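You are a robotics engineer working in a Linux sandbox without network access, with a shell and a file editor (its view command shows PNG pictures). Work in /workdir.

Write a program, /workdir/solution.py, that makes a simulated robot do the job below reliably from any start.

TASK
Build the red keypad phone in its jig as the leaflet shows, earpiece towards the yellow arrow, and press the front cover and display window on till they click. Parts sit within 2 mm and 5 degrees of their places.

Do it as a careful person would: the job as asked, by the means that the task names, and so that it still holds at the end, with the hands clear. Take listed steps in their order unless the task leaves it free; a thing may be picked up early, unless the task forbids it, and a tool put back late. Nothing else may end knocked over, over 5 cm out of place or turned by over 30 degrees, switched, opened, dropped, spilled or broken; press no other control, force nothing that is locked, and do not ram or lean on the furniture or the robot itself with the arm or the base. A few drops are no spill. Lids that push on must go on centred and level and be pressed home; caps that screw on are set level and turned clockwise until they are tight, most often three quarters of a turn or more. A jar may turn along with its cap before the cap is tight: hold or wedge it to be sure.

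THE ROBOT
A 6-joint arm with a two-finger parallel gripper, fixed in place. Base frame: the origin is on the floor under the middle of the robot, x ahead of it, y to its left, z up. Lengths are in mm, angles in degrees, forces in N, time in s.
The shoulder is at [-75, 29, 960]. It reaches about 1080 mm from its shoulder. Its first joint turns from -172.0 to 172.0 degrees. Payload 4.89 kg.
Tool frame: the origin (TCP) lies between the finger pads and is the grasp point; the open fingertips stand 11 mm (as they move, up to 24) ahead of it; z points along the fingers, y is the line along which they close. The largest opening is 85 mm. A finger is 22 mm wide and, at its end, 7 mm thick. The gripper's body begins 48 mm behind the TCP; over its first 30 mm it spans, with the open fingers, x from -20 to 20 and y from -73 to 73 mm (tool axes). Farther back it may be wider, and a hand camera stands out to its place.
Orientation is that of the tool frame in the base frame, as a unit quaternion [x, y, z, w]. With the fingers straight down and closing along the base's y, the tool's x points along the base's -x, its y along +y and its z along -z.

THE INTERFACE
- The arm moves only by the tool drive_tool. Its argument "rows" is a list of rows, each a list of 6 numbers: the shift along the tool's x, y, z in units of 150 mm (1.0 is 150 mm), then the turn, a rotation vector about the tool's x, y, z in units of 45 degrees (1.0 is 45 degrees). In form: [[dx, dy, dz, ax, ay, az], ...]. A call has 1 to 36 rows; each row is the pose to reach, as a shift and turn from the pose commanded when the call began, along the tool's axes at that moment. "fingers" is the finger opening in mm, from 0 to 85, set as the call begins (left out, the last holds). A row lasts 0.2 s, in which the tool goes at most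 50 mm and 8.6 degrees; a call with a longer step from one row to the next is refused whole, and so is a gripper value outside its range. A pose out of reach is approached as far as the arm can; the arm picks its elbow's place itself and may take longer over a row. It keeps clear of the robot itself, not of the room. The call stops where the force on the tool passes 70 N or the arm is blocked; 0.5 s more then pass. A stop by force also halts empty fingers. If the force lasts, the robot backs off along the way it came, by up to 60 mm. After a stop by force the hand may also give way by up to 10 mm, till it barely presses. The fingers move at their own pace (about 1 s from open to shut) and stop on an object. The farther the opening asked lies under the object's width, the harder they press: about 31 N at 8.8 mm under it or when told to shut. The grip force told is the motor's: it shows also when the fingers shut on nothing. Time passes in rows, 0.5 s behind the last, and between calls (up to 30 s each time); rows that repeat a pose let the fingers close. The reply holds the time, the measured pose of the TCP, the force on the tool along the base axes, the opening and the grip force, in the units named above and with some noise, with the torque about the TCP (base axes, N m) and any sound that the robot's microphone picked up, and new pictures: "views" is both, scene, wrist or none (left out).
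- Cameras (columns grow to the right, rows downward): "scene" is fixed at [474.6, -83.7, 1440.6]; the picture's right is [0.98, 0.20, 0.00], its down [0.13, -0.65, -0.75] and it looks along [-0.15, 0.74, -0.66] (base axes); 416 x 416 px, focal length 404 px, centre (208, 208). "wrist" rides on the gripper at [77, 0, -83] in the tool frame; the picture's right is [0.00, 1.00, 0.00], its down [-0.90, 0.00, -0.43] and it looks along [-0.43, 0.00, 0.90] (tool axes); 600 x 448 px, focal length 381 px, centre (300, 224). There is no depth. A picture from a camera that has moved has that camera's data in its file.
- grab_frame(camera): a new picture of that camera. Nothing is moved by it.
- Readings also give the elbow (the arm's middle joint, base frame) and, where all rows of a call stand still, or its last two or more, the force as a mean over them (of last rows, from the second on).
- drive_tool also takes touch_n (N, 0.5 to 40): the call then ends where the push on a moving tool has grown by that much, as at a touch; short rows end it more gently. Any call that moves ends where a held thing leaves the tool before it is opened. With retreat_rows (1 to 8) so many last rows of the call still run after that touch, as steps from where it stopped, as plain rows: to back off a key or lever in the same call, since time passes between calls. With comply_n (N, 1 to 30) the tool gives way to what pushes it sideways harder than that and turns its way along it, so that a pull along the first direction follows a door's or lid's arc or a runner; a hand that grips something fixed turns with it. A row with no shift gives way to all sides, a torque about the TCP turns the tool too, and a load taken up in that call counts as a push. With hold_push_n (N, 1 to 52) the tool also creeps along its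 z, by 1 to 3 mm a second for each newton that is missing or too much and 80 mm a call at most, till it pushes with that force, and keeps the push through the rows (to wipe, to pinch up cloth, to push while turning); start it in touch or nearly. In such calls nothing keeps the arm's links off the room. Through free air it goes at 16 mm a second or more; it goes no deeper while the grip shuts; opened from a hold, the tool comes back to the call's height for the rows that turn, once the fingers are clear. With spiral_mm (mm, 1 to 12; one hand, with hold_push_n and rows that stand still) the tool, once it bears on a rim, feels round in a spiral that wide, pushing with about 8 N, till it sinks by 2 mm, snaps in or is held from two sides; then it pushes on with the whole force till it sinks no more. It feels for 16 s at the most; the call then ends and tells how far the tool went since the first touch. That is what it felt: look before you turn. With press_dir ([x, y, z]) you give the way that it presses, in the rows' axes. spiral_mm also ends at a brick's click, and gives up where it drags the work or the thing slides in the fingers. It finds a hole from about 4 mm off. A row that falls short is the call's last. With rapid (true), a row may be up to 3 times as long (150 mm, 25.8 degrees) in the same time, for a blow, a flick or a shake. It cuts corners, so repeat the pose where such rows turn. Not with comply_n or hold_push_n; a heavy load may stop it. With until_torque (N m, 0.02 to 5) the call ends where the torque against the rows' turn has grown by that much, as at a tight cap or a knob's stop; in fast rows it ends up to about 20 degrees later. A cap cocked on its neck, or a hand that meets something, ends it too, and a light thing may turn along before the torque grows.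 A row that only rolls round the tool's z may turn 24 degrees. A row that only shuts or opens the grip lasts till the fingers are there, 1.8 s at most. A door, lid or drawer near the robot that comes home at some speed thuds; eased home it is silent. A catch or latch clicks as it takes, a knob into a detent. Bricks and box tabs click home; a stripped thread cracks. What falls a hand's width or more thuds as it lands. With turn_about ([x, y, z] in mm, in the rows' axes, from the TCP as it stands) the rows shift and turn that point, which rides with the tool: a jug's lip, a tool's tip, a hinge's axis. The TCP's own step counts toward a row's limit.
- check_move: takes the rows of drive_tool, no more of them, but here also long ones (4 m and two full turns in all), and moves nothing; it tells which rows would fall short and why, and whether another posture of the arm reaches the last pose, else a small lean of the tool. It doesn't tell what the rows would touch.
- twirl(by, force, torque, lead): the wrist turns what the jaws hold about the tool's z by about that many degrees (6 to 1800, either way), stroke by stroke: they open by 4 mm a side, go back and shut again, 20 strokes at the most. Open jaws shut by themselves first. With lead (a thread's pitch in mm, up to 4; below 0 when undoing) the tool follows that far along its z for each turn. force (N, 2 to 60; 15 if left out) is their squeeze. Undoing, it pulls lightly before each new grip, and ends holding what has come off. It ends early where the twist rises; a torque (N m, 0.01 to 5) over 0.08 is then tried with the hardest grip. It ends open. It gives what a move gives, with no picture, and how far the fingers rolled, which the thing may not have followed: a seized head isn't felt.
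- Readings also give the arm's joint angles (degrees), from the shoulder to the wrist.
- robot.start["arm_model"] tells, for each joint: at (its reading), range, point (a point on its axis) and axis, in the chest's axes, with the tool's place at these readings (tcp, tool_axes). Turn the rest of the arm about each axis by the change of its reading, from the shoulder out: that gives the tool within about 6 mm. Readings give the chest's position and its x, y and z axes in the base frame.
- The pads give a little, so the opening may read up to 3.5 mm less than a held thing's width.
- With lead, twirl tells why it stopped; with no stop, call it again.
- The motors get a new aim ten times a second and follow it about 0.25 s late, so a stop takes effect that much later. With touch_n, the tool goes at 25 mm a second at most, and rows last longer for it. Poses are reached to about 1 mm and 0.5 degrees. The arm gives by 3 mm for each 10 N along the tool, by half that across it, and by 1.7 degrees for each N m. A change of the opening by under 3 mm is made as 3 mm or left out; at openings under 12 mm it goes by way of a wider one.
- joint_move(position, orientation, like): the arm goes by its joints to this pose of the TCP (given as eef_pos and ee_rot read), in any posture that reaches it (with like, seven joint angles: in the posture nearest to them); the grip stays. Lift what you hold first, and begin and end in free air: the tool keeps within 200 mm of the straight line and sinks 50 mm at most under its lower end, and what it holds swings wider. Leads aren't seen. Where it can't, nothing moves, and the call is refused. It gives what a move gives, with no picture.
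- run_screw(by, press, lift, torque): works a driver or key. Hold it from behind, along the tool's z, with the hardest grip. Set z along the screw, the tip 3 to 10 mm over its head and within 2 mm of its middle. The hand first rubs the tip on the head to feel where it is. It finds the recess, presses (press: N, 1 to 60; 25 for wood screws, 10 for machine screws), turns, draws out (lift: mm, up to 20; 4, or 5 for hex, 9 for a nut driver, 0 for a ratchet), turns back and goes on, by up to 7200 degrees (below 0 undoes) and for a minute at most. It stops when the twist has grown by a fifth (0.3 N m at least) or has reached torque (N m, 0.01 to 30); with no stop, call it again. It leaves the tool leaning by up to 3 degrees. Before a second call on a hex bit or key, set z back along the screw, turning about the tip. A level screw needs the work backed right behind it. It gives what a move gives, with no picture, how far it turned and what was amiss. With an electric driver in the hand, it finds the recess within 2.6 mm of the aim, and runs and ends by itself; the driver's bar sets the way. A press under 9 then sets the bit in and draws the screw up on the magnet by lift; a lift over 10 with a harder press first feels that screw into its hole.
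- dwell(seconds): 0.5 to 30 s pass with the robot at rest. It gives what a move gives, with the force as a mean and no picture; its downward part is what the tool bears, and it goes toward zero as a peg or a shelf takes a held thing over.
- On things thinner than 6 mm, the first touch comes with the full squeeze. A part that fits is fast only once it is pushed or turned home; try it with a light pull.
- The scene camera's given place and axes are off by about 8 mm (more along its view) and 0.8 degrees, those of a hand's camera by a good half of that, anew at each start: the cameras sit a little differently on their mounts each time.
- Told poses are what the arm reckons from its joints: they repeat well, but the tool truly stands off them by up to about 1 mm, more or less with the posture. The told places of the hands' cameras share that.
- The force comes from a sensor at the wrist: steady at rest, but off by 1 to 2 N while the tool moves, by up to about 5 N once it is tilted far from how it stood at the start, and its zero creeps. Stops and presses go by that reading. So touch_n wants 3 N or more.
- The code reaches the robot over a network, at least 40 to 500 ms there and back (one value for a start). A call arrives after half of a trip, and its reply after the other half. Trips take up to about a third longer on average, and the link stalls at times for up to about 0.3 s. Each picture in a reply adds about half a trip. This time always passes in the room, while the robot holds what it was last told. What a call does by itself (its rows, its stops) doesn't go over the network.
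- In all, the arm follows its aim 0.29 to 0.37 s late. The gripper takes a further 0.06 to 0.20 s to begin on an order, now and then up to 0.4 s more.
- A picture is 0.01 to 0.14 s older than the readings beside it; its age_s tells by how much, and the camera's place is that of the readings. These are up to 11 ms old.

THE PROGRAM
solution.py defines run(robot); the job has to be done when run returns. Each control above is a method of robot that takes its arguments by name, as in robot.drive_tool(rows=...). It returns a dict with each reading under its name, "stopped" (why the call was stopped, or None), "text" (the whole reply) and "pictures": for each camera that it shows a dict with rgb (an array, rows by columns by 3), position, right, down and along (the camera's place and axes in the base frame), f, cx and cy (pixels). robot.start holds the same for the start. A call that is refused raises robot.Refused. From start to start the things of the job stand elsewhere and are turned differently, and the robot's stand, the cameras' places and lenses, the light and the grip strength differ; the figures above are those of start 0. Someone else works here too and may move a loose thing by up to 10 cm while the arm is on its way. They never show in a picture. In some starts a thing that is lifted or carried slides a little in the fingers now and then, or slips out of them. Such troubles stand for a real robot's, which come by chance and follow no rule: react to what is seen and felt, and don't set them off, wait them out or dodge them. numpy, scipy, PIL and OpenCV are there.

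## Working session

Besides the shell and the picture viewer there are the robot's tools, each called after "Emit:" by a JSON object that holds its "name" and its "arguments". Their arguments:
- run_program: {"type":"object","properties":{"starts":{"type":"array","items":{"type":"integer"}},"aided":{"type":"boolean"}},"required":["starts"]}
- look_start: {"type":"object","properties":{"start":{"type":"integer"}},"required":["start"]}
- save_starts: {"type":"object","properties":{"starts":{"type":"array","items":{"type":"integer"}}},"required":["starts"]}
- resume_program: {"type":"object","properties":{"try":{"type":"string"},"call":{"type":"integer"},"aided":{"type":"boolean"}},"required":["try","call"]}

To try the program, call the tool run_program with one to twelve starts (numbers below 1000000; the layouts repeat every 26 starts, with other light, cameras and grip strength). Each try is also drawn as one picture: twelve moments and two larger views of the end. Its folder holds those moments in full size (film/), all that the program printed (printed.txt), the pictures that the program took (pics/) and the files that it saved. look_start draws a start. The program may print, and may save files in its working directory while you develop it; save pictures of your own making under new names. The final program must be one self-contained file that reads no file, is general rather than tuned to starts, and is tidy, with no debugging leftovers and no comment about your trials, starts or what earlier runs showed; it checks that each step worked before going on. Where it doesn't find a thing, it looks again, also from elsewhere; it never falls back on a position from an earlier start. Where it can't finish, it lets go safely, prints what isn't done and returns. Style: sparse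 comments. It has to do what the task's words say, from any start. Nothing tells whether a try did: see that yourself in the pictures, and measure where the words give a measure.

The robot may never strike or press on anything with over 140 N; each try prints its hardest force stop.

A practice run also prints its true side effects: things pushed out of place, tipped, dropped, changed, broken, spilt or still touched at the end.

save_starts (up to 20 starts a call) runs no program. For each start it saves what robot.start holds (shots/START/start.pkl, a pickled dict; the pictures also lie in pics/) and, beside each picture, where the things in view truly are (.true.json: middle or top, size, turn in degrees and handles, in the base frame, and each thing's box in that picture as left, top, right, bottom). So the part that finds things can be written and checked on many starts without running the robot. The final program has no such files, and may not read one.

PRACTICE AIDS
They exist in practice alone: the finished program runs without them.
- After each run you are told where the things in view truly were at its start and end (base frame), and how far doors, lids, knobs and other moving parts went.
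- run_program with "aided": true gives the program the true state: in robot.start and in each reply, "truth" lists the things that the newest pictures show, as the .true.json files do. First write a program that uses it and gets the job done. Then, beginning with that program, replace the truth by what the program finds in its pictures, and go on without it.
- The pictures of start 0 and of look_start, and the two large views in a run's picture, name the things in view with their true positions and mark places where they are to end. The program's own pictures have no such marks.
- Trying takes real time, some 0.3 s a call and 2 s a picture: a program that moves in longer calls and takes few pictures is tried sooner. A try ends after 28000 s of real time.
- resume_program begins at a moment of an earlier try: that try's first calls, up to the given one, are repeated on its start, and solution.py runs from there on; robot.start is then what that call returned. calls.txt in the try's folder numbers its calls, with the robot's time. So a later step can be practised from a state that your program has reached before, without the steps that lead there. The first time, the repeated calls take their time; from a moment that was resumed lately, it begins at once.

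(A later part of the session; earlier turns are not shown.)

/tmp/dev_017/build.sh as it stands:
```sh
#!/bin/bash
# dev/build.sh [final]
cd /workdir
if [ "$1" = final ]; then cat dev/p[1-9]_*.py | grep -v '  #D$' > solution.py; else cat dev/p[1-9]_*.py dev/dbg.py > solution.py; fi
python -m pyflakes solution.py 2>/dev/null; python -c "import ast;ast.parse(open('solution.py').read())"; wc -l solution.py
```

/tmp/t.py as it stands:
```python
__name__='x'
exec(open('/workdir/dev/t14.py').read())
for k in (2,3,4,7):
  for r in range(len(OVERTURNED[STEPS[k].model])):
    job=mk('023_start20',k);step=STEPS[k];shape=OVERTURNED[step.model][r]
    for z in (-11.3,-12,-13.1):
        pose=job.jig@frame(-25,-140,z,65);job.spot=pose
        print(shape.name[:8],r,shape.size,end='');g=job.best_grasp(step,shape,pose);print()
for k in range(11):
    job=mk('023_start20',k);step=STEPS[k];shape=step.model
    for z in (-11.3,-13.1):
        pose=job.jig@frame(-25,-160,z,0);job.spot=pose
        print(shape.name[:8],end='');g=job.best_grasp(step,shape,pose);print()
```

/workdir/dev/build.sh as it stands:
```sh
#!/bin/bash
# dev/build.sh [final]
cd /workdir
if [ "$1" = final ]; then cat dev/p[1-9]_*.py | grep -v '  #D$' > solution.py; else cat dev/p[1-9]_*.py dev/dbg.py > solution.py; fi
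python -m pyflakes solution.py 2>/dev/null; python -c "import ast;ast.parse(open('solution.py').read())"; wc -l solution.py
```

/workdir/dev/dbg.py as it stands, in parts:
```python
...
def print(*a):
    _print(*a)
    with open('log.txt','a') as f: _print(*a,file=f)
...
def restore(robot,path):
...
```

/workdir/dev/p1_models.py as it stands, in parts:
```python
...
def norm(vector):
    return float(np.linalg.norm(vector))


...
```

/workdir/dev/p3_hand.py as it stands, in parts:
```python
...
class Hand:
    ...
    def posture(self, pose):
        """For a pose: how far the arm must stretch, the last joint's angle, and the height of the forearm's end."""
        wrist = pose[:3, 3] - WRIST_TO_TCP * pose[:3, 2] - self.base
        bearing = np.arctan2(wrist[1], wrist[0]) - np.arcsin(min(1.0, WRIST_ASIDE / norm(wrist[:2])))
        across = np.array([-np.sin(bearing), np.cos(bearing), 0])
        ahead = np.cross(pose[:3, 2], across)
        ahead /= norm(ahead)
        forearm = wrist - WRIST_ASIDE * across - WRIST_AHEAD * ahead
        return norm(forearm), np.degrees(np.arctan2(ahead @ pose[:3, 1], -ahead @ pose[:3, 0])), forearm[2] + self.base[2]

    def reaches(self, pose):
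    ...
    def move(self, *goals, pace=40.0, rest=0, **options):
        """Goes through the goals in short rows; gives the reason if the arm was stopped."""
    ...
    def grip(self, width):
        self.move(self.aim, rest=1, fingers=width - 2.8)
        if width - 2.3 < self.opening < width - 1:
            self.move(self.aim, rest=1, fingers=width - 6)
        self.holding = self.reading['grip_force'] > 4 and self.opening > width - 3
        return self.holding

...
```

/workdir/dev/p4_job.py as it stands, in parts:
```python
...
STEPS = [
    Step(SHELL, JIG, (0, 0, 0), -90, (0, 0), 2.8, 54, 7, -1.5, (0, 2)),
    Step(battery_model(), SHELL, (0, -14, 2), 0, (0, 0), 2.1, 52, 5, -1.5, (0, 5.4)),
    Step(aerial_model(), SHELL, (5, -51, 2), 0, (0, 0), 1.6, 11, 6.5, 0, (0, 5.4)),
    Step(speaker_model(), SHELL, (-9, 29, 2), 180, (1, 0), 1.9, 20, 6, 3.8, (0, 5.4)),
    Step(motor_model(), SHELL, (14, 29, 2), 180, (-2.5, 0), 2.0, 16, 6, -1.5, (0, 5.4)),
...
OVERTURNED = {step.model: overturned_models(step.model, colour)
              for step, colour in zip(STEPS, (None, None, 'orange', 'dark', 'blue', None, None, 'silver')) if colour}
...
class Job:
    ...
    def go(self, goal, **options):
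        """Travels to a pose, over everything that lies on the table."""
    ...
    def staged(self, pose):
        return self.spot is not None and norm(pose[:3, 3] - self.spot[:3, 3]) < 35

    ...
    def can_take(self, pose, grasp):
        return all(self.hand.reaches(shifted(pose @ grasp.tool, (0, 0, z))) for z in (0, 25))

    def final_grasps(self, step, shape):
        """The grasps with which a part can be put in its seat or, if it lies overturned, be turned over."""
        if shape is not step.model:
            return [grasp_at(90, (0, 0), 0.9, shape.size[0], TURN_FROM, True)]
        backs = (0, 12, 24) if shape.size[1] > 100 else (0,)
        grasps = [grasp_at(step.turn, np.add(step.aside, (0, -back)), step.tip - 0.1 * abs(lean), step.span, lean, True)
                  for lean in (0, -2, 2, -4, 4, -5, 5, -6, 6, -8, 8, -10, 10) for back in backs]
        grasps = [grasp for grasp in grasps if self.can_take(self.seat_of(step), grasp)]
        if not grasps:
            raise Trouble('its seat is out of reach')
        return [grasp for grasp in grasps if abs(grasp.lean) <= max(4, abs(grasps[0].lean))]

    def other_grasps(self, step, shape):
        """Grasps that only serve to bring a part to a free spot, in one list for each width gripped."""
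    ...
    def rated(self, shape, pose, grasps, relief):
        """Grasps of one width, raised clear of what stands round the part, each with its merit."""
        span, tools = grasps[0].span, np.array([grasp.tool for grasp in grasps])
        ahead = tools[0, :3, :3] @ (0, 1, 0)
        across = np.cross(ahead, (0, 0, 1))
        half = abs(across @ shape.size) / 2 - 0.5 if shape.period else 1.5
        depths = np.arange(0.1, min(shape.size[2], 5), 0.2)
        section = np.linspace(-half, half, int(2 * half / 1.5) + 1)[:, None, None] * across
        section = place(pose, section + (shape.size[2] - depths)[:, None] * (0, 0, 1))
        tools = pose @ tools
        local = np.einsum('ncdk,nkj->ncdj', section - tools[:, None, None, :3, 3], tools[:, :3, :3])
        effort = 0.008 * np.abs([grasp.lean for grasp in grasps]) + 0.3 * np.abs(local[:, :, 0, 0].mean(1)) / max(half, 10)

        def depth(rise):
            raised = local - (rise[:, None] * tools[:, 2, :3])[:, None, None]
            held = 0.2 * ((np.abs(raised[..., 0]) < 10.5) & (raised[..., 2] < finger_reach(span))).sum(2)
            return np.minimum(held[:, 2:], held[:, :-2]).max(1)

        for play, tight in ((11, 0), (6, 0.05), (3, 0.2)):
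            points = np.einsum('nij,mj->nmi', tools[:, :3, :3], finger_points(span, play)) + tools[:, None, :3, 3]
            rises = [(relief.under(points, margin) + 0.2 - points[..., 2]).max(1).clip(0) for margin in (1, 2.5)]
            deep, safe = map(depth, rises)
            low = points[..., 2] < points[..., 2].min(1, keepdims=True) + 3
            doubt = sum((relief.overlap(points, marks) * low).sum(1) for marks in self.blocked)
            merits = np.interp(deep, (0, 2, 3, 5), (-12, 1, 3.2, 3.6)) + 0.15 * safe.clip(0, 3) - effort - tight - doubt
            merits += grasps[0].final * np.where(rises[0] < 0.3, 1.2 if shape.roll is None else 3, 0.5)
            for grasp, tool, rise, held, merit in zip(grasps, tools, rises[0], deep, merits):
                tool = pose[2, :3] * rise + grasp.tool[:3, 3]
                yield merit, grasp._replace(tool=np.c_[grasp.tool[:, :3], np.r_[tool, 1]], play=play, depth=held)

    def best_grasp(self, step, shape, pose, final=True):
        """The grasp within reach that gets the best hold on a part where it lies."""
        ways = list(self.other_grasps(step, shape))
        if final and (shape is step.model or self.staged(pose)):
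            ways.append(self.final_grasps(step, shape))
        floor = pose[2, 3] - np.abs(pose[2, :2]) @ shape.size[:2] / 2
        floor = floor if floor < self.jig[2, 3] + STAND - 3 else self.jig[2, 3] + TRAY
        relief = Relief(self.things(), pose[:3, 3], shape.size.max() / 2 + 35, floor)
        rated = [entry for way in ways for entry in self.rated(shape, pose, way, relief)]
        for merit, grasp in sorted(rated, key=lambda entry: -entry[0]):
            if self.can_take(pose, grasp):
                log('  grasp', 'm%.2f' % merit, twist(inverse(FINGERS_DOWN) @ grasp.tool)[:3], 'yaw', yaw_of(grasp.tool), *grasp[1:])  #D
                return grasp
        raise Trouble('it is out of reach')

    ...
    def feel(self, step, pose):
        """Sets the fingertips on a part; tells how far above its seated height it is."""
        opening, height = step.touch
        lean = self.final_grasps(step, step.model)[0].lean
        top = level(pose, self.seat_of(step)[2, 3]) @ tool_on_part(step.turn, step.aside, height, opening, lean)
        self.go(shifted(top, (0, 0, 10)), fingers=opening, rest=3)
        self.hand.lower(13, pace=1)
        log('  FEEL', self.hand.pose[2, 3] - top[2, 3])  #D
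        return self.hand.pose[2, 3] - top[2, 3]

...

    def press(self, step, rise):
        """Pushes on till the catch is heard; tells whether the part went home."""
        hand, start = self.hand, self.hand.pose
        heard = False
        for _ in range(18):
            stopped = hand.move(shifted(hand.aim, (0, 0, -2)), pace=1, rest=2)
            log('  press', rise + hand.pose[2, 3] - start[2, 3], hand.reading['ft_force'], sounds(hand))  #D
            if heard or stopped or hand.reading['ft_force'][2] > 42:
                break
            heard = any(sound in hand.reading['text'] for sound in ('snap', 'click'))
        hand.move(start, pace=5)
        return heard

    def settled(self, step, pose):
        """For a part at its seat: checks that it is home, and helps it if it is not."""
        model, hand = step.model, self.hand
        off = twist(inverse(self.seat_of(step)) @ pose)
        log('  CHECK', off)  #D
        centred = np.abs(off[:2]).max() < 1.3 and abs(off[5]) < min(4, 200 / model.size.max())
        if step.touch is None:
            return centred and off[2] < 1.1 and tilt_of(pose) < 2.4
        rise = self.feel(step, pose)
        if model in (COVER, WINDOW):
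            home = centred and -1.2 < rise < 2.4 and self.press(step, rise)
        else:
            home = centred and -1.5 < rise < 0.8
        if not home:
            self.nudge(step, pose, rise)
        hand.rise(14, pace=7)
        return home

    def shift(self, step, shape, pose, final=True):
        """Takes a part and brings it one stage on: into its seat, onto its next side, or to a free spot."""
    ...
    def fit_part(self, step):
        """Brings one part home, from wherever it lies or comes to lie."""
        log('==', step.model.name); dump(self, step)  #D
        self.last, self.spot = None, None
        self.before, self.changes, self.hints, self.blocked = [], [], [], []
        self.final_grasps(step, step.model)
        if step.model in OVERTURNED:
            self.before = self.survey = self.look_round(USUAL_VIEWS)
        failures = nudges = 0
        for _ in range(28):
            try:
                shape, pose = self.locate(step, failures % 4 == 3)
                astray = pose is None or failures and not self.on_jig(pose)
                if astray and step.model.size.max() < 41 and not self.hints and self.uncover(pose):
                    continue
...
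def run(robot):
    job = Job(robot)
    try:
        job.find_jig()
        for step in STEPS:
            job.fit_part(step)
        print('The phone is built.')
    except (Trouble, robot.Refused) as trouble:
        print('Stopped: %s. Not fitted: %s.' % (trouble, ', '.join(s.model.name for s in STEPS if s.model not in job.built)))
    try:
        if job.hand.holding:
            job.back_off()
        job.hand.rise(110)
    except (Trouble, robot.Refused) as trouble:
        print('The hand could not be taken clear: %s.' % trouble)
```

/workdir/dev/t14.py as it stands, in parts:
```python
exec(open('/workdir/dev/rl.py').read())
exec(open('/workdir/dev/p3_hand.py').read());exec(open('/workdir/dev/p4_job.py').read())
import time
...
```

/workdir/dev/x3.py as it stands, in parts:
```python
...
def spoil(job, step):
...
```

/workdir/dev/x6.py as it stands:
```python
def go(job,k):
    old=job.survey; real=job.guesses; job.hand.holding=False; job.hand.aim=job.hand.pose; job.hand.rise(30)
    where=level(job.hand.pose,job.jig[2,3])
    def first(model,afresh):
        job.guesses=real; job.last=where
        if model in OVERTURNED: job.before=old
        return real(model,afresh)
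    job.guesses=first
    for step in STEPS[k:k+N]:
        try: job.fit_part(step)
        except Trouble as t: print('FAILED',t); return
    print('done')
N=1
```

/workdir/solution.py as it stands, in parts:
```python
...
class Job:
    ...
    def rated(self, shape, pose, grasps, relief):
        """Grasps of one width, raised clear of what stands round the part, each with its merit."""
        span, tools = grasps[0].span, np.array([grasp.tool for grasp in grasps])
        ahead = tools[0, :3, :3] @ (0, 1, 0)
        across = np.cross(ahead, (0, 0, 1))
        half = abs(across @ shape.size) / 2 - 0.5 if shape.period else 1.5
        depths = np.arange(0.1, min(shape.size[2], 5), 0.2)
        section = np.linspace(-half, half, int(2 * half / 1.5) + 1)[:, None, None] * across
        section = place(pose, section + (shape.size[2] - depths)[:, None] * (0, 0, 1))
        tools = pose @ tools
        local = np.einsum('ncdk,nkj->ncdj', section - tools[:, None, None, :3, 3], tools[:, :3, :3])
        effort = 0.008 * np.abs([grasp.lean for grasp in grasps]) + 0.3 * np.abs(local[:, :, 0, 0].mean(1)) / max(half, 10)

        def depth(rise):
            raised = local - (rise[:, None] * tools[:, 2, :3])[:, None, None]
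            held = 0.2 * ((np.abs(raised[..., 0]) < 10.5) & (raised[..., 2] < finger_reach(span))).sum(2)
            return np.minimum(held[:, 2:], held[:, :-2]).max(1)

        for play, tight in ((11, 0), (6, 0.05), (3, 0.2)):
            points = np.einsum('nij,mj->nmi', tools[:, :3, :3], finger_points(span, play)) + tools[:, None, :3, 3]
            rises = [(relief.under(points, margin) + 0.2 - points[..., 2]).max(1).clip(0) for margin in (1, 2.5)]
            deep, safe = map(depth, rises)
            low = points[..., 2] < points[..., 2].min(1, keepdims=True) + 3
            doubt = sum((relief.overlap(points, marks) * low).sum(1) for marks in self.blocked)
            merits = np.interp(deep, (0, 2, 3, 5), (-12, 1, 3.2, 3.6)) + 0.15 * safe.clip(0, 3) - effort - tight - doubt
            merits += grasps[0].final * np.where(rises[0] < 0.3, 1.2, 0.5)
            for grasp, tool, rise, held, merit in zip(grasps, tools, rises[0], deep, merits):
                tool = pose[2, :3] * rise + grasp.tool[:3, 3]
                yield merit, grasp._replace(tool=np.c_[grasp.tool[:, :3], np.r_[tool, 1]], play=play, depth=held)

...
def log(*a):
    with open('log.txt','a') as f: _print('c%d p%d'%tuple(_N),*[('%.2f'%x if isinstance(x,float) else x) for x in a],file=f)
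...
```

```bash
cd /workdir; python - <<'E'
p='dev/p4_job.py';s=open(p).read()
s=s.replace('''np.where(rises[0] < 0.3, 1.2 if shape.roll is None else 3, 0.5)''','''np.where(rises[0] < 0.3, 1.2, 0.5)''')
s=s.replace('''np.linspace(-half, half, int(2 * half / 1.5) + 1)[:, None, None]''','''np.linspace(-half, half, 2 * max(round(half / 1.5), 1) + 1)[:, None, None]''')
s=s.replace('''        ways = list(self.other_grasps(step, shape))
        if final and (shape is step.model or self.staged(pose)):
            ways.append(self.final_grasps(step, shape))
''','''        ways, finals = list(self.other_grasps(step, shape)), self.final_grasps(step, shape)
        if final and shape is step.model:
            ways.append(finals)
        elif final and self.staged(pose) and not self.blocked and self.can_take(pose, finals[0]):
            ways = [finals]
''')
open(p,'w').write(s)
E
python /tmp/t.py | awk 'NR%3==0 || NR>45'; python dev/t14.py | tail -16
```

```text
aerial b 0 [25.8 10.8  5.4]  grasp m2.80 [ -0.   12.  -24.3] yaw 90.0 25.8 52 True 11 2.4 
aerial b 1 [25.8  5.4 10.8]  grasp m4.74 [ -0.   12.  -24.3] yaw 90.0 25.8 52 True 11 5.0 
aerial b 2 [25.8 11.5 11.5]  grasp m4.75 [ -0.   12.  -24.3] yaw 90.0 25.8 52 True 11 5.0 
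aerial b 3 [10.8  5.2 26. ]  grasp m4.57 [ -0.   12.5 -24.6] yaw 90.0 10.8 52 True 11 5.0 
loudspea 0 [20.  20.   5.4]  grasp m3.27 [ -0.   12.3 -24.5] yaw 90.0 20.0 52 True 11 2.6 
loudspea 1 [20.   5.4 20. ]  grasp m4.71 [ -0.   12.3 -24.5] yaw 90.0 20.0 52 True 11 5.0 
loudspea 2 [20. 18. 18.]  grasp m4.76 [ -0.   12.3 -24.5] yaw 90.0 20.0 52 True 11 5.0 
shaker m 0 [15.8  8.8  5.4]  grasp m3.74 [ -0.   12.4 -24.5] yaw 90.0 15.8 52 True 11 2.8 
shaker m 1 [15.8  5.4  8.8]  grasp m4.69 [ -0.   12.4 -24.5] yaw 90.0 15.8 52 True 11 5.0 
shaker m 2 [15.8 10.  10. ]  grasp m4.72 [ -0.   12.4 -24.5] yaw 90.0 15.8 52 True 11 5.0 
shaker m 3 [ 8.8  5.2 16. ]  grasp m4.81 [ -0.   12.5 -24.6] yaw 90.0 8.8 52 True 11 5.0 
earpiece 0 [15.8  7.8  4. ]  grasp m-4.83 [ -0.   12.4 -24.5] yaw 90.0 15.8 52 True 11 1.0 
earpiece 1 [15.8  4.   7.8]  grasp m4.66 [ -0.   12.4 -24.5] yaw 90.0 15.8 52 True 11 5.0 
earpiece 2 [15.8  8.3  8.3]  grasp m4.68 [ -0.   12.4 -24.5] yaw 90.0 15.8 52 True 11 5.0 
earpiece 3 [ 7.8  3.8 16. ]  grasp m4.81 [ -0.   12.4 -24.6] yaw 90.0 7.8 52 True 11 5.0 
back she  grasp m5.25 [  0.    0.  -22.8] yaw -90.0 54 0 True 11 5.0 
back she  grasp m5.25 [  0.    0.  -22.8] yaw -90.0 54 0 True 11 5.0 
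battery  grasp m4.93 [  0.    0.  -22.5] yaw 0.0 52 0 True 11 3.4 
battery  grasp m4.93 [  0.    0.  -22.5] yaw 0.0 52 0 True 11 3.4 
aerial b  grasp m5.01 [  0.   0. -26.] yaw 0.0 11 0 True 11 3.8 
aerial b  grasp m5.01 [  0.   0. -26.] yaw 0.0 11 0 True 11 3.8 
loudspea  grasp m4.94 [  1.    0.  -26.1] yaw 180.0 20 0 True 11 3.6 
loudspea  grasp m4.94 [  1.    0.  -26.1] yaw 180.0 20 0 True 11 3.6 
shaker m  grasp m4.86 [ -2.5   0.  -26.3] yaw 180.0 16 0 True 11 3.4 
shaker m  grasp m4.86 [ -2.5   0.  -26.3] yaw 180.0 16 0 True 11 3.4 
circuit   grasp m4.31 [  0.   -0.  -21.3] yaw -90.0 48 0 True 11 3.8 
circuit   grasp m4.31 [  0.   -0.  -21.3] yaw -90.0 48 0 True 11 3.8 
display  grasp m4.93 [  0.    0.  -23.4] yaw -90.0 38 0 True 11 3.4 
display  grasp m4.93 [  0.    0.  -23.4] yaw -90.0 38 0 True 11 3.4 
earpiece  grasp m4.78 [  0.   -3.8 -25.2] yaw -90.0 16 0 True 11 3.2 
earpiece  grasp m4.78 [  0.   -3.8 -25.2] yaw -90.0 16 0 True 11 3.2 
key mat  grasp m5.13 [  0.    0.  -25.8] yaw -90.0 38.8 0 True 11 4.4 
key mat  grasp m5.13 [  0.    0.  -25.8] yaw -90.0 38.8 0 True 11 4.4 
front co  grasp m5.25 [  0.    0.  -23.5] yaw -90.0 54 0 True 11 5.0 
front co  grasp m5.25 [  0.    0.  -23.5] yaw -90.0 54 0 True 11 5.0 
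display   grasp m4.38 [  0.   -0.  -22.6] yaw -90.0 40 0 True 11 2.8 
display   grasp m4.38 [  0.   -0.  -22.6] yaw -90.0 40 0 True 11 2.8 
aerial b (-61.9, -60.6, -12)  grasp m3.85 [ -0.   -5.4 -24.3] yaw 90.0 26.0 0 False 11 4.8 0.6s
aerial b (-61.9, -60.6, -12)  grasp m2.98 [ -0.   -0.4 -26.4] yaw 90.0 26.0 16 False 6 3.8 0.6s
aerial b (-61.9, -60.6, -12)  grasp m2.34 [  0.  -10.7 -24.3] yaw -90.0 26.0 0 False 11 4.8 0.7s
aerial b (-61.9, -60.6, -12)  grasp m1.90 [  0.   -0.9 -26.8] yaw -90.0 26.0 -24 False 11 3.0 0.7s
loudspea (13, 30.3, 4.86)  grasp m2.99 [  1.6  -0.9 -27.3] yaw 30.0 20.0 12 False 3 3.0 1.8s
loudspea (13, 30.3, 4.86)  grasp m2.68 [ -0.  -0. -27.] yaw 120.0 20.0 0 False 11 2.6 2.0s
loudspea (13, 30.3, 4.86)  grasp m2.37 [ -6.8  -3.9 -26.1] yaw -30.0 20.0 40 False 3 3.0 2.1s
loudspea (3.7, 49.45, 2)  grasp m-8.80 [  3.4   5.9 -28.7] yaw 120.0 20.0 36 False 3 0.6 1.7s
loudspea (3.7, 49.45, 2)  grasp m-9.80 [  3.4   5.9 -28.7] yaw 120.0 20.0 36 False 3 0.6 1.8s
shaker m (56.4, -26.5, -12)  grasp m1.38 [ -0.   11.4 -27.6] yaw 90.0 15.8 0 False 6 2.2 0.6s
shaker m (56.4, -26.5, -12)  grasp m0.38 [ -0.    9.8 -27.6] yaw -90.0 15.8 0 False 11 2.2 0.6s
shaker m (56.4, -26.5, -12)  grasp m-0.51 [ -0.   11.4 -27.6] yaw -90.0 15.8 0 False 6 2.2 0.7s
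circuit  (-71.5, -5.8, -3.7)  grasp m3.95 [  0.4   0.  -22.2] yaw -90.0 48 0 True 3 3.0 1.0s
circuit  (-71.5, -5.8, -3.7)  grasp m3.87 [  0.3  24.  -22. ] yaw -90.0 48 0 True 3 3.2 1.0s
circuit  (-24, -139, -12)  grasp m4.31 [  0.   -0.  -21.4] yaw -90.0 48 0 True 11 3.8 0.9s
circuit  (-24, -139, -12)  grasp m4.19 [  0.   24.  -21.4] yaw -90.0 48 0 True 11 3.8 1.0s
```

```bash
cd /workdir; cat dev/x3.py; sed -n 322,328p runs/024_start15/calls.txt | cut -c1-200; grep -n "TROUBLE\|DROP\|==" runs/024_start6/log.txt | head -20;  grep -n "TROUBLE\|DROP\|==" runs/024_start9/log.txt | head -20; python -c "
import pickle
for k in range(11): print(k,pickle.load(open('runs/023_start20/state%d.pkl'%k,'rb'))['call'],end='; ')"
```

```text
_cm = colour_match
def spoil(job, step):
    global colour_match
    log('== spoil', step.model.name)
    job.last = job.spot = None
    flat = OVERTURNED[step.model][0]
    for _ in range(2):
        shape, pose = job.locate(step, False)
        if shape is not step.model: break
        pose = pose @ frame(yaw=90 if step.model.size[1] > step.model.size[0] else 0)
        pose = nearest_alike(flat, pose, yaw_of(job.jig) + 50 if job.spot is None else yaw_of(job.spot))
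        colour_match = lambda *a: 0.7
        try: job.shift(step, flat, pose, 0)
        except Trouble as t:
            print('spoil:', t); job.back_off(isinstance(t, Slip))
        colour_match = _cm
    last, spot, loc = job.last, job.spot, job.locate
    def first(step, afresh):
        job.last, job.spot, job.locate = last, spot, loc
        return loc(step, afresh)
    job.locate = first
class Done(Exception): pass
def go(job,k):
    for i in (2, 3, 4, 7):
        if i == 7:
            job.built[BOARD] = job.built[SHELL] @ frame(0, 0, 8)
            def stop(step): raise Done()
            job.put_in = stop
        spoil(job, STEPS[i])
        try: job.fit_part(STEPS[i])
        except Trouble as t: print('FAILED', t)
        except Done: job.back_off()
322 666.6 s grab_frame
323 668.3 s drive_tool
324 671.8 s drive_tool
325 673.2 s drive_tool
326 674.4 s drive_tool
327 676.2 s drive_tool
328 680.5 s drive_tool
5:c21 p9 == back shell
11:c38 p16   DROP [-32.59 -84.86  22.03   2.71  -2.56   4.45]
13:c40 p16   TROUBLE [ 346.90  593.20  798.00 | -2.77  3.01 -130.49]
25:c68 p25 == battery
31:c79 p29   DROP [-105.64   -4.97   21.78   -3.75    2.85   -5.42]
33:c81 p29   TROUBLE [ 354.30  701.50  797.80 |  3.83  2.76  -50.45]
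51:c111 p39 == aerial block
57:c128 p46   DROP [-23.19 -54.89  22.02  -0.94 -11.61   0.93]
59:c130 p46   TROUBLE [ 372.00  611.30  800.50 |  0.74 -11.33  -43.98]
66:c143 p50   TROUBLE [ 340.20  636.60  769.00 |  0.00  0.26  126.10]
73:c156 p54   TROUBLE [ 340.10  636.60  768.20 | -0.00 -0.26  125.90]
79:c167 p57   TROUBLE [ 344.00  630.10  777.40 | -0.51  0.08   35.38]
85:c185 p63   TROUBLE [ 344.10  630.40  777.20 |  0.04  0.25   35.53]
92:c199 p67   TROUBLE [ 343.60  630.50  777.10 | -0.15 -0.29   35.75]
99:c213 p71   TROUBLE [ 344.30  630.50  777.20 | -0.11  0.33   35.75]
106:c227 p75   TROUBLE [ 344.20  630.50  776.30 | -0.00 -0.26  126.10]
113:c247 p82   TROUBLE [ 344.00  630.90  776.20 |  0.00  0.00  125.90]
120:c260 p86   TROUBLE [ 337.90  626.50  776.90 |  0.00  0.00   35.89]
127:c274 p90   TROUBLE [ 338.10  626.00  777.10 | -0.36  0.00   36.00]
134:c288 p94   TROUBLE [ 348.30  625.30  776.10 |  0.05 -0.41  126.10]
5:c21 p9 == back shell
20:c58 p23 == battery
31:c89 p32   DROP [  2.25 -15.83  22.03   6.66   4.45   2.82]
33:c91 p32   TROUBLE [ 491.60  684.20  797.10 | -6.65  4.41  -42.07]
43:c109 p36 == aerial block
49:c127 p43   DROP [-52.54 -57.36  22.12   4.46  14.37   4.06]
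51:c129 p43   TROUBLE [ 427.90  690.70  799.50 | -5.14 13.95  -40.42]
86:c224 p73 == loudspeaker
93:c244 p80   DROP [ 9.2  22.78 21.95 -6.19 11.51 -0.65]
95:c246 p80   TROUBLE [ 530.40  707.00  798.70 | -5.95 -11.53  133.69]
112:c274 p89 == shaker motor
118:c292 p96   DROP [26.5  17.53 21.96 10.9  12.78  0.28]
120:c294 p96   TROUBLE [ 532.00  688.10  799.20 | 11.08 -12.63  136.32]
154:c375 p124 == circuit board
160:c386 p128   DROP [-69.77  -6.3   24.     2.04   2.76   3.95]
162:c388 p128   TROUBLE [ 448.00  743.90  795.90 |  2.65  2.20 -131.49]
168:c404 p132   TROUBLE [ 445.20  748.80  773.70 | -8.06 -0.42 -128.95]
177:c420 p136   TROUBLE [ 445.80  749.90  778.00 | -8.57 -0.06 -130.17]
183:c435 p139   TROUBLE [ 446.30  750.20  770.90 | -8.52 -0.07 -131.45]
189:c450 p142   TROUBLE [ 446.20  750.50  771.00 | -8.93  0.11 -132.93]
0 21; 1 53; 2 80; 3 130; 4 162; 5 198; 6 228; 7 254; 8 292; 9 315; 10 349; 
```

```bash
cd /workdir; sed -i 's/grasp_at(90, (0, 0), 0.9, shape.size\[0\], TURN_FROM, True)/grasp_at(90, (0, 0), 0.5, shape.size[0], TURN_FROM, True)/' dev/p4_job.py
cat > dev/multi.sh <<'E'
#!/bin/bash
# dev/multi.sh exp.py RUN:STEP:CALL ...   one solution that serves several resumes (chosen by the robot's time)
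cd /workdir
cat dev/p[1-9]_*.py dev/dbg.py $1 > solution.py; shift
python - "$@" >> solution.py <<'P'
import sys
c=[]
for a in sys.argv[1:]:
    r,k,n=a.split(':')
    t=[float(l.split()[1]) for l in open(f'/workdir/runs/{r}/calls.txt') if l.split()[0]==n][0]
    c.append((t,r,int(k)))
print(f'''def run(robot):
    _,r,k=min({c},key=lambda c:abs(c[0]-robot.start['time_s']))
    go(restore(robot,'/workdir/runs/%s/state%d.pkl'%(r,k)),k)''')
P
tail -3 solution.py
E
chmod +x dev/multi.sh; dev/multi.sh dev/x6.py 024_start12:4:233 024_start15:4:325 024_start6:3:424 024_start9:5:388
```

```text
def run(robot):
    _,r,k=min([(460.7, '024_start12', 4), (673.2, '024_start15', 4), (962.5, '024_start6', 3), (783.1, '024_start9', 5)],key=lambda c:abs(c[0]-robot.start['time_s']))
    go(restore(robot,'/workdir/runs/%s/state%d.pkl'%(r,k)),k)
```

Emit:
{"name": "resume_program", "arguments": {"try": "024_start12", "call": 233}}

```text
start 12: the program ran to its end; ended at 921 s after 221 calls; force stops 0; side effects: none; picture: runs/028_start12/film.png
truly, at the start (base frame, mm): red back shell middle [361.0, 630.0, 746.0], turned 61.0 degrees; small white battery middle [184.0, 921.0, 755.0], turned -29.0 degrees; round loudspeaker middle [620.0, 586.0, 755.0], turned -43.0 degrees; orange aerial block middle [148.0, 855.0, 755.0], turned -29.0 degrees; blue shaker motor middle [586.0, 550.0, 755.0], turned -43.0 degrees; long green circuit board middle [229.0, 850.0, 754.0], turned -29.0 degrees; small display middle [542.0, 603.0, 754.0], turned -43.0 degrees; silver earpiece middle [131.0, 824.0, 754.0], turned -29.0 degrees; rubber key mat middle [599.0, 664.0, 756.0], turned -43.0 degrees; red front cover middle [511.0, 686.0, 749.0], turned -43.0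 degrees; display window middle [664.0, 627.0, 754.0], turned -43.0 degrees; left phone parts board middle [235.0, 847.0, 746.0], turned -29.0 degrees
truly, at the end (base frame, mm): red back shell middle [431.0, 771.0, 758.0], turned -45.0 degrees; small white battery middle [421.0, 761.0, 757.0], turned -45.0 degrees; round loudspeaker middle [445.0, 798.0, 757.0], turned -38.0 degrees; orange aerial block middle [398.0, 731.0, 757.0], turned -45.0 degrees; blue shaker motor middle [461.0, 781.0, 757.0], turned 135.0 degrees; long green circuit board middle [229.0, 850.0, 754.0], turned -29.0 degrees; small display middle [542.0, 603.0, 754.0], turned -43.0 degrees; silver earpiece middle [131.0, 824.0, 754.0], turned -29.0 degrees; rubber key mat middle [599.0, 664.0, 756.0], turned -43.0 degrees; red front cover middle [350.0, 654.0, 744.0], turned 45.0 degrees; display window middle [664.0, 627.0, 754.0], turned -43.0 degrees; right phone parts board middle [568.0, 641.0, 746.0], turned -43.0 degrees; keypad phone leaflet middle [608.0, 967.0, 873.0], turned -57.0 degrees; left phone parts board middle [235.0, 847.0, 746.0], turned -29.0 degrees; blue pump cap middle [177.0, 1022.0, 753.0], turned -45.0 degrees; green swab tube middle [115.0, 995.0, 777.0], turned -45.0 degrees
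done
```

Emit:
{"name": "resume_program", "arguments": {"try": "024_start15", "call": 325}}

```text
start 15: the program ran to its end; ended at 866 s after 98 calls; force stops 0; side effects: none; picture: runs/029_start15/film.png
truly, at the start (base frame, mm): red back shell middle [184.0, 617.0, 751.0], turned -74.0 degrees; small white battery middle [184.0, 823.0, 755.0], turned -57.0 degrees; round loudspeaker middle [505.0, 417.0, 755.0], turned -15.0 degrees; orange aerial block middle [121.0, 781.0, 755.0], turned -57.0 degrees; blue shaker motor middle [492.0, 369.0, 755.0], turned -15.0 degrees; long green circuit board middle [190.0, 740.0, 754.0], turned -57.0 degrees; small display middle [429.0, 396.0, 754.0], turned -15.0 degrees; silver earpiece middle [92.0, 762.0, 754.0], turned -57.0 degrees; rubber key mat middle [451.0, 477.0, 756.0], turned -15.0 degrees; red front cover middle [363.0, 456.0, 749.0], turned -15.0 degrees; display window middle [526.0, 474.0, 754.0], turned -15.0 degrees; right phone parts board middle [434.0, 442.0, 746.0], turned -15.0 degrees
truly, at the end (base frame, mm): red back shell middle [395.0, 665.0, 758.0], turned -45.0 degrees; small white battery middle [386.0, 655.0, 757.0], turned -45.0 degrees; round loudspeaker middle [410.0, 691.0, 757.0], turned 108.0 degrees; orange aerial block middle [363.0, 625.0, 757.0], turned -45.0 degrees; blue shaker motor middle [426.0, 675.0, 757.0], turned -45.0 degrees; long green circuit board middle [190.0, 740.0, 754.0], turned -57.0 degrees; small display middle [429.0, 396.0, 754.0], turned -15.0 degrees; silver earpiece middle [92.0, 762.0, 754.0], turned -57.0 degrees; rubber key mat middle [451.0, 477.0, 756.0], turned -15.0 degrees; red front cover middle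 [363.0, 456.0, 749.0], turned -15.0 degrees; display window middle [526.0, 474.0, 754.0], turned -15.0 degrees; keypad phone leaflet middle [600.0, 804.0, 873.0], turned -54.0 degrees; right phone parts board middle [434.0, 442.0, 746.0], turned -15.0 degrees; left phone parts board middle [194.0, 734.0, 746.0], turned -57.0 degrees; blue pump cap middle [141.0, 916.0, 753.0], turned -45.0 degrees; green swab tube middle [80.0, 889.0, 777.0], turned -45.0 degrees
shaker motor: it slipped out of the fingers
done
```

Emit:
{"name": "resume_program", "arguments": {"try": "024_start6", "call": 424}}

```text
start 6: the program ran to its end; ended at 1069 s after 54 calls; force stops 0; side effects: none; picture: runs/030_start6/film.png
truly, at the start (base frame, mm): red back shell middle [285.0, 569.0, 749.0], turned 5.0 degrees; small white battery middle [239.0, 835.0, 755.0], turned -40.0 degrees; round loudspeaker middle [631.0, 424.0, 755.0], turned -45.0 degrees; orange aerial block middle [191.0, 778.0, 755.0], turned -40.0 degrees; blue shaker motor middle [595.0, 389.0, 755.0], turned -45.0 degrees; long green circuit board middle [269.0, 758.0, 754.0], turned -40.0 degrees; small display middle [555.0, 444.0, 754.0], turned -45.0 degrees; silver earpiece middle [168.0, 751.0, 754.0], turned -40.0 degrees; rubber key mat middle [614.0, 502.0, 756.0], turned -45.0 degrees; red front cover middle [527.0, 528.0, 749.0], turned -45.0 degrees; display window middle [677.0, 463.0, 754.0], turned -45.0 degrees; right phone parts board middle [582.0, 481.0, 746.0], turned -45.0 degrees
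truly, at the end (base frame, mm): red back shell middle [431.0, 630.0, 758.0], turned -45.0 degrees; small white battery middle [422.0, 620.0, 757.0], turned -45.0 degrees; round loudspeaker middle [445.0, 657.0, 757.0], turned -44.0 degrees; orange aerial block middle [399.0, 591.0, 757.0], turned 135.0 degrees; long green circuit board middle [269.0, 758.0, 754.0], turned -40.0 degrees; small display middle [555.0, 444.0, 754.0], turned -45.0 degrees; silver earpiece middle [168.0, 752.0, 754.0], turned -40.0 degrees; rubber key mat middle [614.0, 502.0, 756.0], turned -45.0 degrees; red front cover middle [527.0, 528.0, 749.0], turned -45.0 degrees; display window middle [677.0, 463.0, 754.0], turned -45.0 degrees; keypad phone leaflet middle [600.0, 805.0, 873.0], turned -55.0 degrees; left phone parts board middle [274.0, 754.0, 746.0], turned -40.0 degrees; right phone parts board middle [582.0, 481.0, 746.0], turned -45.0 degrees; blue pump cap middle [176.0, 881.0, 753.0], turned -45.0 degrees; green swab tube middle [115.0, 854.0, 777.0], turned -45.0 degrees; white spray pump middle [137.0, 921.0, 758.0], turned -45.0 degrees
done
```

Emit:
{"name": "resume_program", "arguments": {"try": "024_start9", "call": 388}}

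```text
start 9: the program ran to its end; ended at 831 s after 28 calls; force stops 0; side effects: none; picture: runs/031_start9/film.png
truly, at the start (base frame, mm): red back shell middle [321.0, 719.0, 749.0], turned 58.0 degrees; small white battery middle [298.0, 903.0, 755.0], turned -32.0 degrees; round loudspeaker middle [635.0, 443.0, 755.0], turned -64.0 degrees; orange aerial block middle [258.0, 839.0, 755.0], turned -32.0 degrees; blue shaker motor middle [590.0, 421.0, 755.0], turned -64.0 degrees; long green circuit board middle [338.0, 830.0, 754.0], turned -32.0 degrees; small display middle [569.0, 486.0, 754.0], turned -64.0 degrees; rubber key mat middle [643.0, 523.0, 756.0], turned -64.0 degrees; red front cover middle [569.0, 575.0, 749.0], turned -64.0 degrees; display window middle [691.0, 465.0, 754.0], turned -64.0 degrees; right phone parts board middle [606.0, 513.0, 746.0], turned -64.0 degrees
truly, at the end (base frame, mm): red back shell middle [502.0, 700.0, 758.0], turned -45.0 degrees; long green circuit board middle [502.0, 700.0, 762.0], turned -45.0 degrees; small display middle [569.0, 486.0, 754.0], turned -64.0 degrees; rubber key mat middle [643.0, 523.0, 756.0], turned -64.0 degrees; red front cover middle [569.0, 575.0, 749.0], turned -64.0 degrees; display window middle [691.0, 465.0, 754.0], turned -64.0 degrees; left phone parts board middle [345.0, 826.0, 746.0], turned -32.0 degrees; right phone parts board middle [606.0, 513.0, 746.0], turned -64.0 degrees; keypad phone leaflet middle [656.0, 878.0, 873.0], turned -41.0 degrees; green swab tube middle [186.0, 924.0, 777.0], turned -45.0 degrees; short dust brush middle [142.0, 960.0, 782.0], turned -45.0 degrees
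done
```

```bash
cd /workdir; for r in 028_start12 029_start15 030_start6 031_start9; do echo "#### $r"; grep -v '  base\|hits\|held\|traces\|spot\| at \|before' runs/$r/log.txt | cut -c1-150 | tail -22; done
```

```text
#### 028_start12
c124 p57   inspect [ 517.41  704.96  744.35 |  0.08  0.26   90.19] q0.20 [107.95  15.06  -6.95] 0 [0.11 0.2  0.2  0.2  0.19]
c130 p60   inspect [ 414.25  753.26  753.84 |  0.08 -29.53   44.80] q0.20 [  0.92 -23.88   2.59] None [0.2  0.03 0.04 0.03 0.04]
c134 p62   inspect [ 611.43  678.82  746.94 | -2.30 -4.59   46.97] q0.07 [192.85  63.19  -4.4 ] None [0.07 0.03 0.03 0.03 0.03]
c138 p64   inspect [ 383.42  806.29  742.22 | -17.66 -11.22   40.52] q0.07 [-58.41  -8.27  -9.01] None [0.07 0.02 0.02 0.02 0.02]
c148 p69   inspect [ 518.03  706.06  743.71 | -0.35  0.46   89.40] q0.48 [107.61  16.27  -7.59] 0 [0.1  0.2  0.2  0.2  0.48]
c148 p69   grasp m4.05 [  0.     0.   -29.85] yaw 0.00 5.20 0 False 11 5.00
c156 p72   gripped 5.50 37.00 [ 0.54 -0.02 -0.19 -0.    0.08 -0.01] s0.46 c0.14 v0.20
c167 p74   inspect [ 261.21  637.08  739.02 |  0.01 -0.87   35.15] q0.49 [ -24.89 -214.29  -12.2 ] 0 [0.06 0.29 0.28 0.2  0.49]
c167 p74   grasp m4.80 [ -0.    12.45 -24.19] yaw 90.00 8.80 52 True 11 5.00
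c173 p76   gripped 8.70 26.80 [-0.29 -0.    0.24 -0.03  0.1   0.04] s0.67 c0.61 v0.40
c182 p78   inspect [ 259.54  638.14  738.38 | -0.85  0.07  126.32] q0.52 [ -26.81 -214.73  -12.84] 0 [0.08 0.52 0.34 0.34 0.2 ]
c182 p78   grasp m4.26 [ -0.    12.4  -24.14] yaw 90.00 15.80 52 True 11 3.20
c190 p80   gripped 16.10 18.10 [-0.47 -0.    1.02  0.03 -0.05 -0.05] s0.61 c0.84 v0.50
c199 p82   inspect [ 268.15  644.03  738.91 | -0.25  1.29   34.75] q0.55 [ -24.91 -204.46  -12.32] None [0.55]
c199 p82   grasp m4.86 [ -2.5    0.   -26.32] yaw 180.00 16 0 True 11 3.40
c205 p84   gripped 16.10 17.30 [-0.38 -0.03  0.08 -0.01  0.2   0.01] s0.70 c0.72 v0.75
c208 p85   slid? [-0.04 -0.03 -0.    0.02  0.05 -0.03] [ 0.25 -0.05 -0.5   0.03  1.2  -0.05] s0.61 vs 0.59
c211 p86   down [0.3, 0.7, 1.3]
c218 p89   inspect [ 459.71  781.17  753.17 | -1.03  0.00  -44.76] q0.57 [13.25 28.02  1.91] None [0.57]
c218 p89   CHECK [-0.33 -0.43 -0.06 -0.98  0.04  0.18]
c220 p89   FEEL -0.21
done
#### 029_start15
c1 p0 == shaker motor
c12 p5   inspect [ 430.21  618.55  745.00 |  3.77 -18.85   43.98] q0.07 [57.15 -7.83 -6.73] None [0.07]
c18 p8   inspect [ 456.47  498.29  749.22 | -0.52 -24.85   74.30] q0.07 [161.04 -73.84  -2.48] None [0.07]
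c22 p10   inspect [ 426.63  612.56  750.03 |  0.80  3.99   46.33] q0.07 [ 58.87 -14.59  -1.7 ] None [0.07]
c32 p15   inspect [ 428.11  601.57  753.45 |  0.16  0.21   32.88] q0.20 [ 67.72 -21.28   1.73] 0 [0.06 0.2  0.2  0.2  0.2 ]
c36 p17   inspect [ 416.47  605.98  739.37 |  0.87 -0.55   33.11] q0.41 [ 56.4  -26.43 -12.37] 0 [0.11 0.41 0.27 0.2  0.2 ]
c36 p17   grasp m-0.42 [  0.03  11.35 -27.91] yaw 90.00 15.80 0 False 6 1.80
c49 p20   gripped 16.00 16.70 [ 0.25  0.05  0.04  0.02 -0.13 -0.02] s0.58 c0.81 v0.38
c51 p20   resync [ 0.09  0.12 -0.41 -0.02 -0.15 -1.21]
shaker motor: it slipped out of the fingers
c51 p20   TROUBLE [ 293.30  574.80  800.10 |  0.00  0.00  110.94]
c57 p22   inspect [ 326.11  590.58  739.33 | -0.84 -3.01    6.10] q0.51 [   3.72 -101.45  -12.47] None [0.51]
c57 p22   grasp m3.64 [ -9.86   0.   -24.82] yaw 0.00 16.00 0 False 6 5.00
c66 p25   gripped 16.00 16.60 [-0.41 -0.01  0.12 -0.01 -0.06  0.  ] s0.53 c0.36 v0.81
c76 p27   inspect [ 314.60  548.47  739.52 | -0.60 -2.80   -0.67] q0.50 [  25.53 -139.27  -12.28] None [0.5]
c76 p27   grasp m4.85 [ -2.5    0.   -26.32] yaw 180.00 16 0 True 11 3.40
c82 p29   gripped 16.00 17.10 [ 0.26  0.01  0.15  0.01 -0.2  -0.02] s0.52 c0.33 v0.75
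c88 p31   down [0.1, 0.2, 1.6]
c95 p34   inspect [ 425.63  675.26  753.54 | -0.17 -0.63  -45.33] q0.56 [13.63 28.84  1.81] None [0.56]
c95 p34   CHECK [ 0.12  0.15 -0.05 -0.11 -0.61 -0.09]
c97 p34   FEEL -0.27
done
#### 030_start6
c0 p0   resync [  12.23  -81.03   -2.75   10.42   -5.56 -173.74]
c1 p0 == loudspeaker
c12 p5   inspect [ 461.59  641.97  757.78 |  0.06 -0.27  -45.15] q0.57 [13.02 30.31  4.88] None [0.57]
c12 p5   grasp m2.99 [  1.58  -0.91 -27.27] yaw 30.00 20.00 12 False 3 3.00
c20 p8   gripped 19.70 18.60 [ 0.25 -0.06 -0.29 -0.03 -0.39 -0.01] s0.60 c0.26 v1.00
c29 p10   inspect [ 331.03  530.80  740.71 | -0.33  0.98  -45.25] q0.54 [  -0.21 -140.68  -12.01] None [0.54]
c29 p10   grasp m4.90 [  1.     0.   -26.08] yaw 180.00 20 0 True 11 3.40
c36 p12   gripped 19.70 17.30 [-0.22 -0.1  -0.27 -0.   -0.1  -0.  ] s0.73 c0.59 v1.00
c44 p15   down [0.9, -0.8, 0.7]
c51 p18   inspect [ 445.21  657.57  754.90 | -0.22  0.36  -45.15] q0.62 [-9.59 29.69  1.96] None [0.62]
c51 p18   CHECK [-0.19  0.27  0.09 -0.23  0.34 -0.01]
c53 p18   FEEL -0.29
done
#### 031_start9
c0 p0   resync [ 80.86 -37.49   1.49  -3.86   0.54 -94.  ]
c1 p0 == circuit board
c5 p2   inspect [ 447.33  746.91  748.87 | -0.79 -8.12  -39.01] q0.49 [-71.71  -5.96  -3.34] None [0.49]
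c5 p2   grasp m4.12 [  0.33   0.77 -22.12] yaw -90.00 48 -2 True 6 3.20
c12 p4   gripped 46.80 21.60 [ 0.37 -0.96  0.27 -0.68 -0.51  0.11] s0.45 c0.57 v0.86
c18 p6   down [-0.5, 0.6, 0.4]
c25 p9   inspect [ 502.41  699.96  760.29 |  0.02 -0.25  -45.23] q0.43 [0.43 0.02 8.08] None [0.43]
c25 p9   CHECK [ 0.11 -0.37  0.03 -0.03 -0.22 -0.14]
c27 p9   FEEL -0.64
done
```

```bash
cd /workdir; python - <<'E'
s=open('dev/x3.py').read()
s=s.replace("job.shift(step, flat, pose, 0)","job.shift(step, flat, pose)")
s=s[:s.index('class Done')]+'''def go(job,k):
    spoil(job, STEPS[k])
    try: job.fit_part(STEPS[k]); print('done')
    except Trouble as t: print('FAILED', t)
'''
s=s.replace("job.last = job.spot = None","job.last = job.spot = None; job.blocked = []")
open('dev/x3.py','w').write(s)
E
dev/multi.sh dev/x3.py 023_start20:7:254
```

```text
def run(robot):
    _,r,k=min([(537.7, '023_start20', 7)],key=lambda c:abs(c[0]-robot.start['time_s']))
    go(restore(robot,'/workdir/runs/%s/state%d.pkl'%(r,k)),k)
```

Emit:
{"name": "resume_program", "arguments": {"try": "023_start20", "call": 254}}

```text
start 20: the program ran to its end; ended at 703 s after 86 calls; force stops 0; side effects: none; picture: runs/032_start20/film.png
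truly, at the start (base frame, mm): red back shell middle [240.0, 780.0, 751.0], turned -46.0 degrees; small white battery middle [161.0, 919.0, 755.0], turned -46.0 degrees; round loudspeaker middle [428.0, 438.0, 755.0], turned -79.0 degrees; orange aerial block middle [107.0, 867.0, 755.0], turned -46.0 degrees; blue shaker motor middle [379.0, 429.0, 755.0], turned -79.0 degrees; long green circuit board middle [183.0, 839.0, 754.0], turned -46.0 degrees; small display middle [376.0, 497.0, 754.0], turned -79.0 degrees; rubber key mat middle [458.0, 513.0, 756.0], turned -79.0 degrees; red front cover middle [400.0, 582.0, 749.0], turned -79.0 degrees; display window middle [488.0, 445.0, 754.0], turned -79.0 degrees
truly, at the end (base frame, mm): red back shell middle [361.0, 700.0, 758.0], turned -45.0 degrees; long green circuit board middle [361.0, 701.0, 762.0], turned -45.0 degrees; small display middle [378.0, 718.0, 764.0], turned -45.0 degrees; silver earpiece middle [400.0, 737.0, 764.0], turned -45.0 degrees; rubber key mat middle [458.0, 513.0, 756.0], turned -79.0 degrees; red front cover middle [400.0, 582.0, 749.0], turned -79.0 degrees; display window middle [488.0, 445.0, 754.0], turned -79.0 degrees; keypad phone leaflet middle [525.0, 888.0, 873.0], turned -35.0 degrees; right phone parts board middle [419.0, 513.0, 746.0], turned -79.0 degrees; left phone parts board middle [188.0, 834.0, 746.0], turned -46.0 degrees; blue pump cap middle [106.0, 952.0, 753.0], turned -45.0 degrees; green swab tube middle [45.0, 924.0, 777.0], turned -45.0 degrees
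done
```

```bash
cd /workdir; grep -v '  base\|hits\|held\|traces\|spot\|before' runs/032_start20/log.txt | cut -c1-150 | tail -50
```

```text
c0 p0 == spoil earpiece
c4 p2   inspect [  82.24  843.06  751.01 |  1.50 -0.80  132.78] q0.41 [-297.85  -96.19   -0.48] None [0.41]
c4 p2   grasp m3.73 [  0.     0.   -24.89] yaw 0.00 7.80 0 False 11 3.40
c10 p4   at False high 0.03
c12 p5   gripped 7.90 31.60 [-0.03 -0.    0.36 -0.    0.17  0.01] s0.39 c0.70 v0.27
c21 p7   inspect [ 243.72  619.27  739.55 | -1.02  1.63   35.64] q0.47 [ -25.36 -139.88  -11.96] None [0.47]
c21 p7   grasp m-2.16 [ -0.    12.4  -24.14] yaw 90.00 15.80 52 True 11 1.40
c27 p8   at False high -0.54
c29 p9   gripped 15.80 18.80 [ 0.59 -0.    0.26 -0.01  0.08  0.01] s0.59 c0.70 v0.55
c34 p9 == earpiece
c45 p14   inspect [ 239.41  626.03  739.02 |  0.12  0.11   34.81] q0.43 [ -33.2  -138.16  -12.49] 0 [0.13 0.43 0.29 0.28 0.2 ]
c45 p14   grasp m-2.16 [ -0.    12.4  -24.14] yaw 90.00 15.80 52 True 11 1.40
c50 p15   at False high -0.53
c52 p16   gripped 15.80 18.80 [ 0.01 -0.    0.46 -0.01  0.01  0.02] s0.65 c0.85 v0.55
c62 p18   inspect [ 235.47  633.25  739.61 | -0.68  1.52   35.56] q0.46 [ -41.09 -135.85  -11.91] None [0.46]
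c62 p18   grasp m4.74 [  0.    -3.8  -25.22] yaw -90.00 16 0 True 11 3.00
c66 p19   at False high -0.64
c68 p20   gripped 15.80 18.10 [ 0.2  -0.   -0.78  0.01 -0.34 -0.03] s0.63 c0.29 v0.81
c76 p23   down [-0.4, 0.5, 1.1]
c83 p26   inspect [ 399.89  736.61  761.69 |  0.06  0.90  134.83] q0.58 [ 1.83 53.61  9.79] None [0.58]
c83 p26   CHECK [-0.06 -0.05  0.12 -0.02 -0.9  -0.4 ]
c85 p26   FEEL -0.45
done
```

```bash
cd /workdir; python - <<'E'
import re
def sub(p,pairs):
    s=open(p).read()
    for a,b in pairs:
        assert s.count(a)==1,(p,a,s.count(a))
        s=s.replace(a,b)
    open(p,'w').write(s)
sub('dev/p3_hand.py',[
('''        return norm(forearm), np.degrees(np.arctan2(ahead @ pose[:3, 1], -ahead @ pose[:3, 0])), forearm[2] + self.base[2]
''','''        roll = np.degrees(np.arctan2(ahead @ pose[:3, 1], -ahead @ pose[:3, 0]))
        return norm(forearm), roll, forearm[2] + self.base[2]
'''),
('''        self.move(self.aim, rest=1, fingers=width - 2.8)
''','''        """Shuts the fingers on a part, once more if it yields; tells whether they hold it."""
        self.move(self.aim, rest=1, fingers=width - 2.8)
'''),
('fingers=width - 6)','fingers=max(width - 6, 0))'),
])
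sub('dev/p4_job.py',[
('''        effort = 0.008 * np.abs([grasp.lean for grasp in grasps]) + 0.3 * np.abs(local[:, :, 0, 0].mean(1)) / max(half, 10)
''','''        off_centre = np.abs(local[:, :, 0, 0].mean(1)) / max(half, 10)
        effort = 0.008 * np.abs([grasp.lean for grasp in grasps]) + 0.3 * off_centre
'''),
('def press(self, step, rise):','def press(self):'),
('self.press(step, rise)','self.press()'),
("log('  press', rise + hand.pose[2, 3] - start[2, 3]","log('  press', hand.pose[2, 3] - start[2, 3]"),
('''        self.final_grasps(step, step.model)
        if step.model in OVERTURNED:''','''        if step.model in OVERTURNED:'''),
('''        print('Stopped: %s. Not fitted: %s.' % (trouble, ', '.join(s.model.name for s in STEPS if s.model not in job.built)))
''','''        missing = ', '.join(step.model.name for step in STEPS if step.model not in job.built)
        print('Stopped: %s. Not fitted: %s.' % (trouble, missing))
'''),
('''            for grasp, tool, rise, held, merit in zip(grasps, tools, rises[0], deep, merits):
                tool = pose[2, :3] * rise + grasp.tool[:3, 3]
                yield merit, grasp._replace(tool=np.c_[grasp.tool[:, :3], np.r_[tool, 1]], play=play, depth=held)
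''','''            for grasp, rise, held, merit in zip(grasps, rises[0], deep, merits):
                tool = grasp.tool.copy()
                tool[:3, 3] += rise * pose[2, :3]
                yield merit, grasp._replace(tool=tool, play=play, depth=held)
'''),
])
for p in ('dev/p1_models.py','dev/p2_vision.py','dev/p3_hand.py'):
    s=open(p).read().rstrip('\n')+'\n\n\n';open(p,'w').write(s)
E
dev/build.sh final; awk 'length>120{print FILENAME": "FNR": "length}' solution.py; python -m pycodestyle --max-line-length=120 solution.py 2>&1 | head; grep -n "#" solution.py | head -30
```

```text
1477 solution.py
python3.13: No module named pycodestyle
10:# ---------------------------------------------------------------- geometry
80:# ------------------------------------------------------------------ models
400:# ------------------------------------------------------------------ vision
667:# ------------------------------------------------------------------ motion
823:# --------------------------------------------------------------------- job
833:# onto, seat: the thing that takes the part, and where on it.  turn, aside, tip: the tool's yaw on the
834:# part, its offset, and the fingertips' height over the part's bottom.  span: the width gripped.
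835:# hover, release: the part's height over its seat when it is lined up, and the lowest that it is taken to.
836:# touch: the opening and the height at which the fingertips may bear on it.
855:# play: how much wider the open fingers stand.  depth: how far they reach down the part's sides.
904:    # ---- looking
1013:    # ---- finding a part
1145:    # ---- taking
1300:    # ---- putting in
```

```bash
cd /workdir; mkdir -p dev/bak2; cp dev/p[1-4]_*.py dev/bak2/; dev/build.sh; cat dev/x5.py >> solution.py
```

```text
1551 solution.py
```

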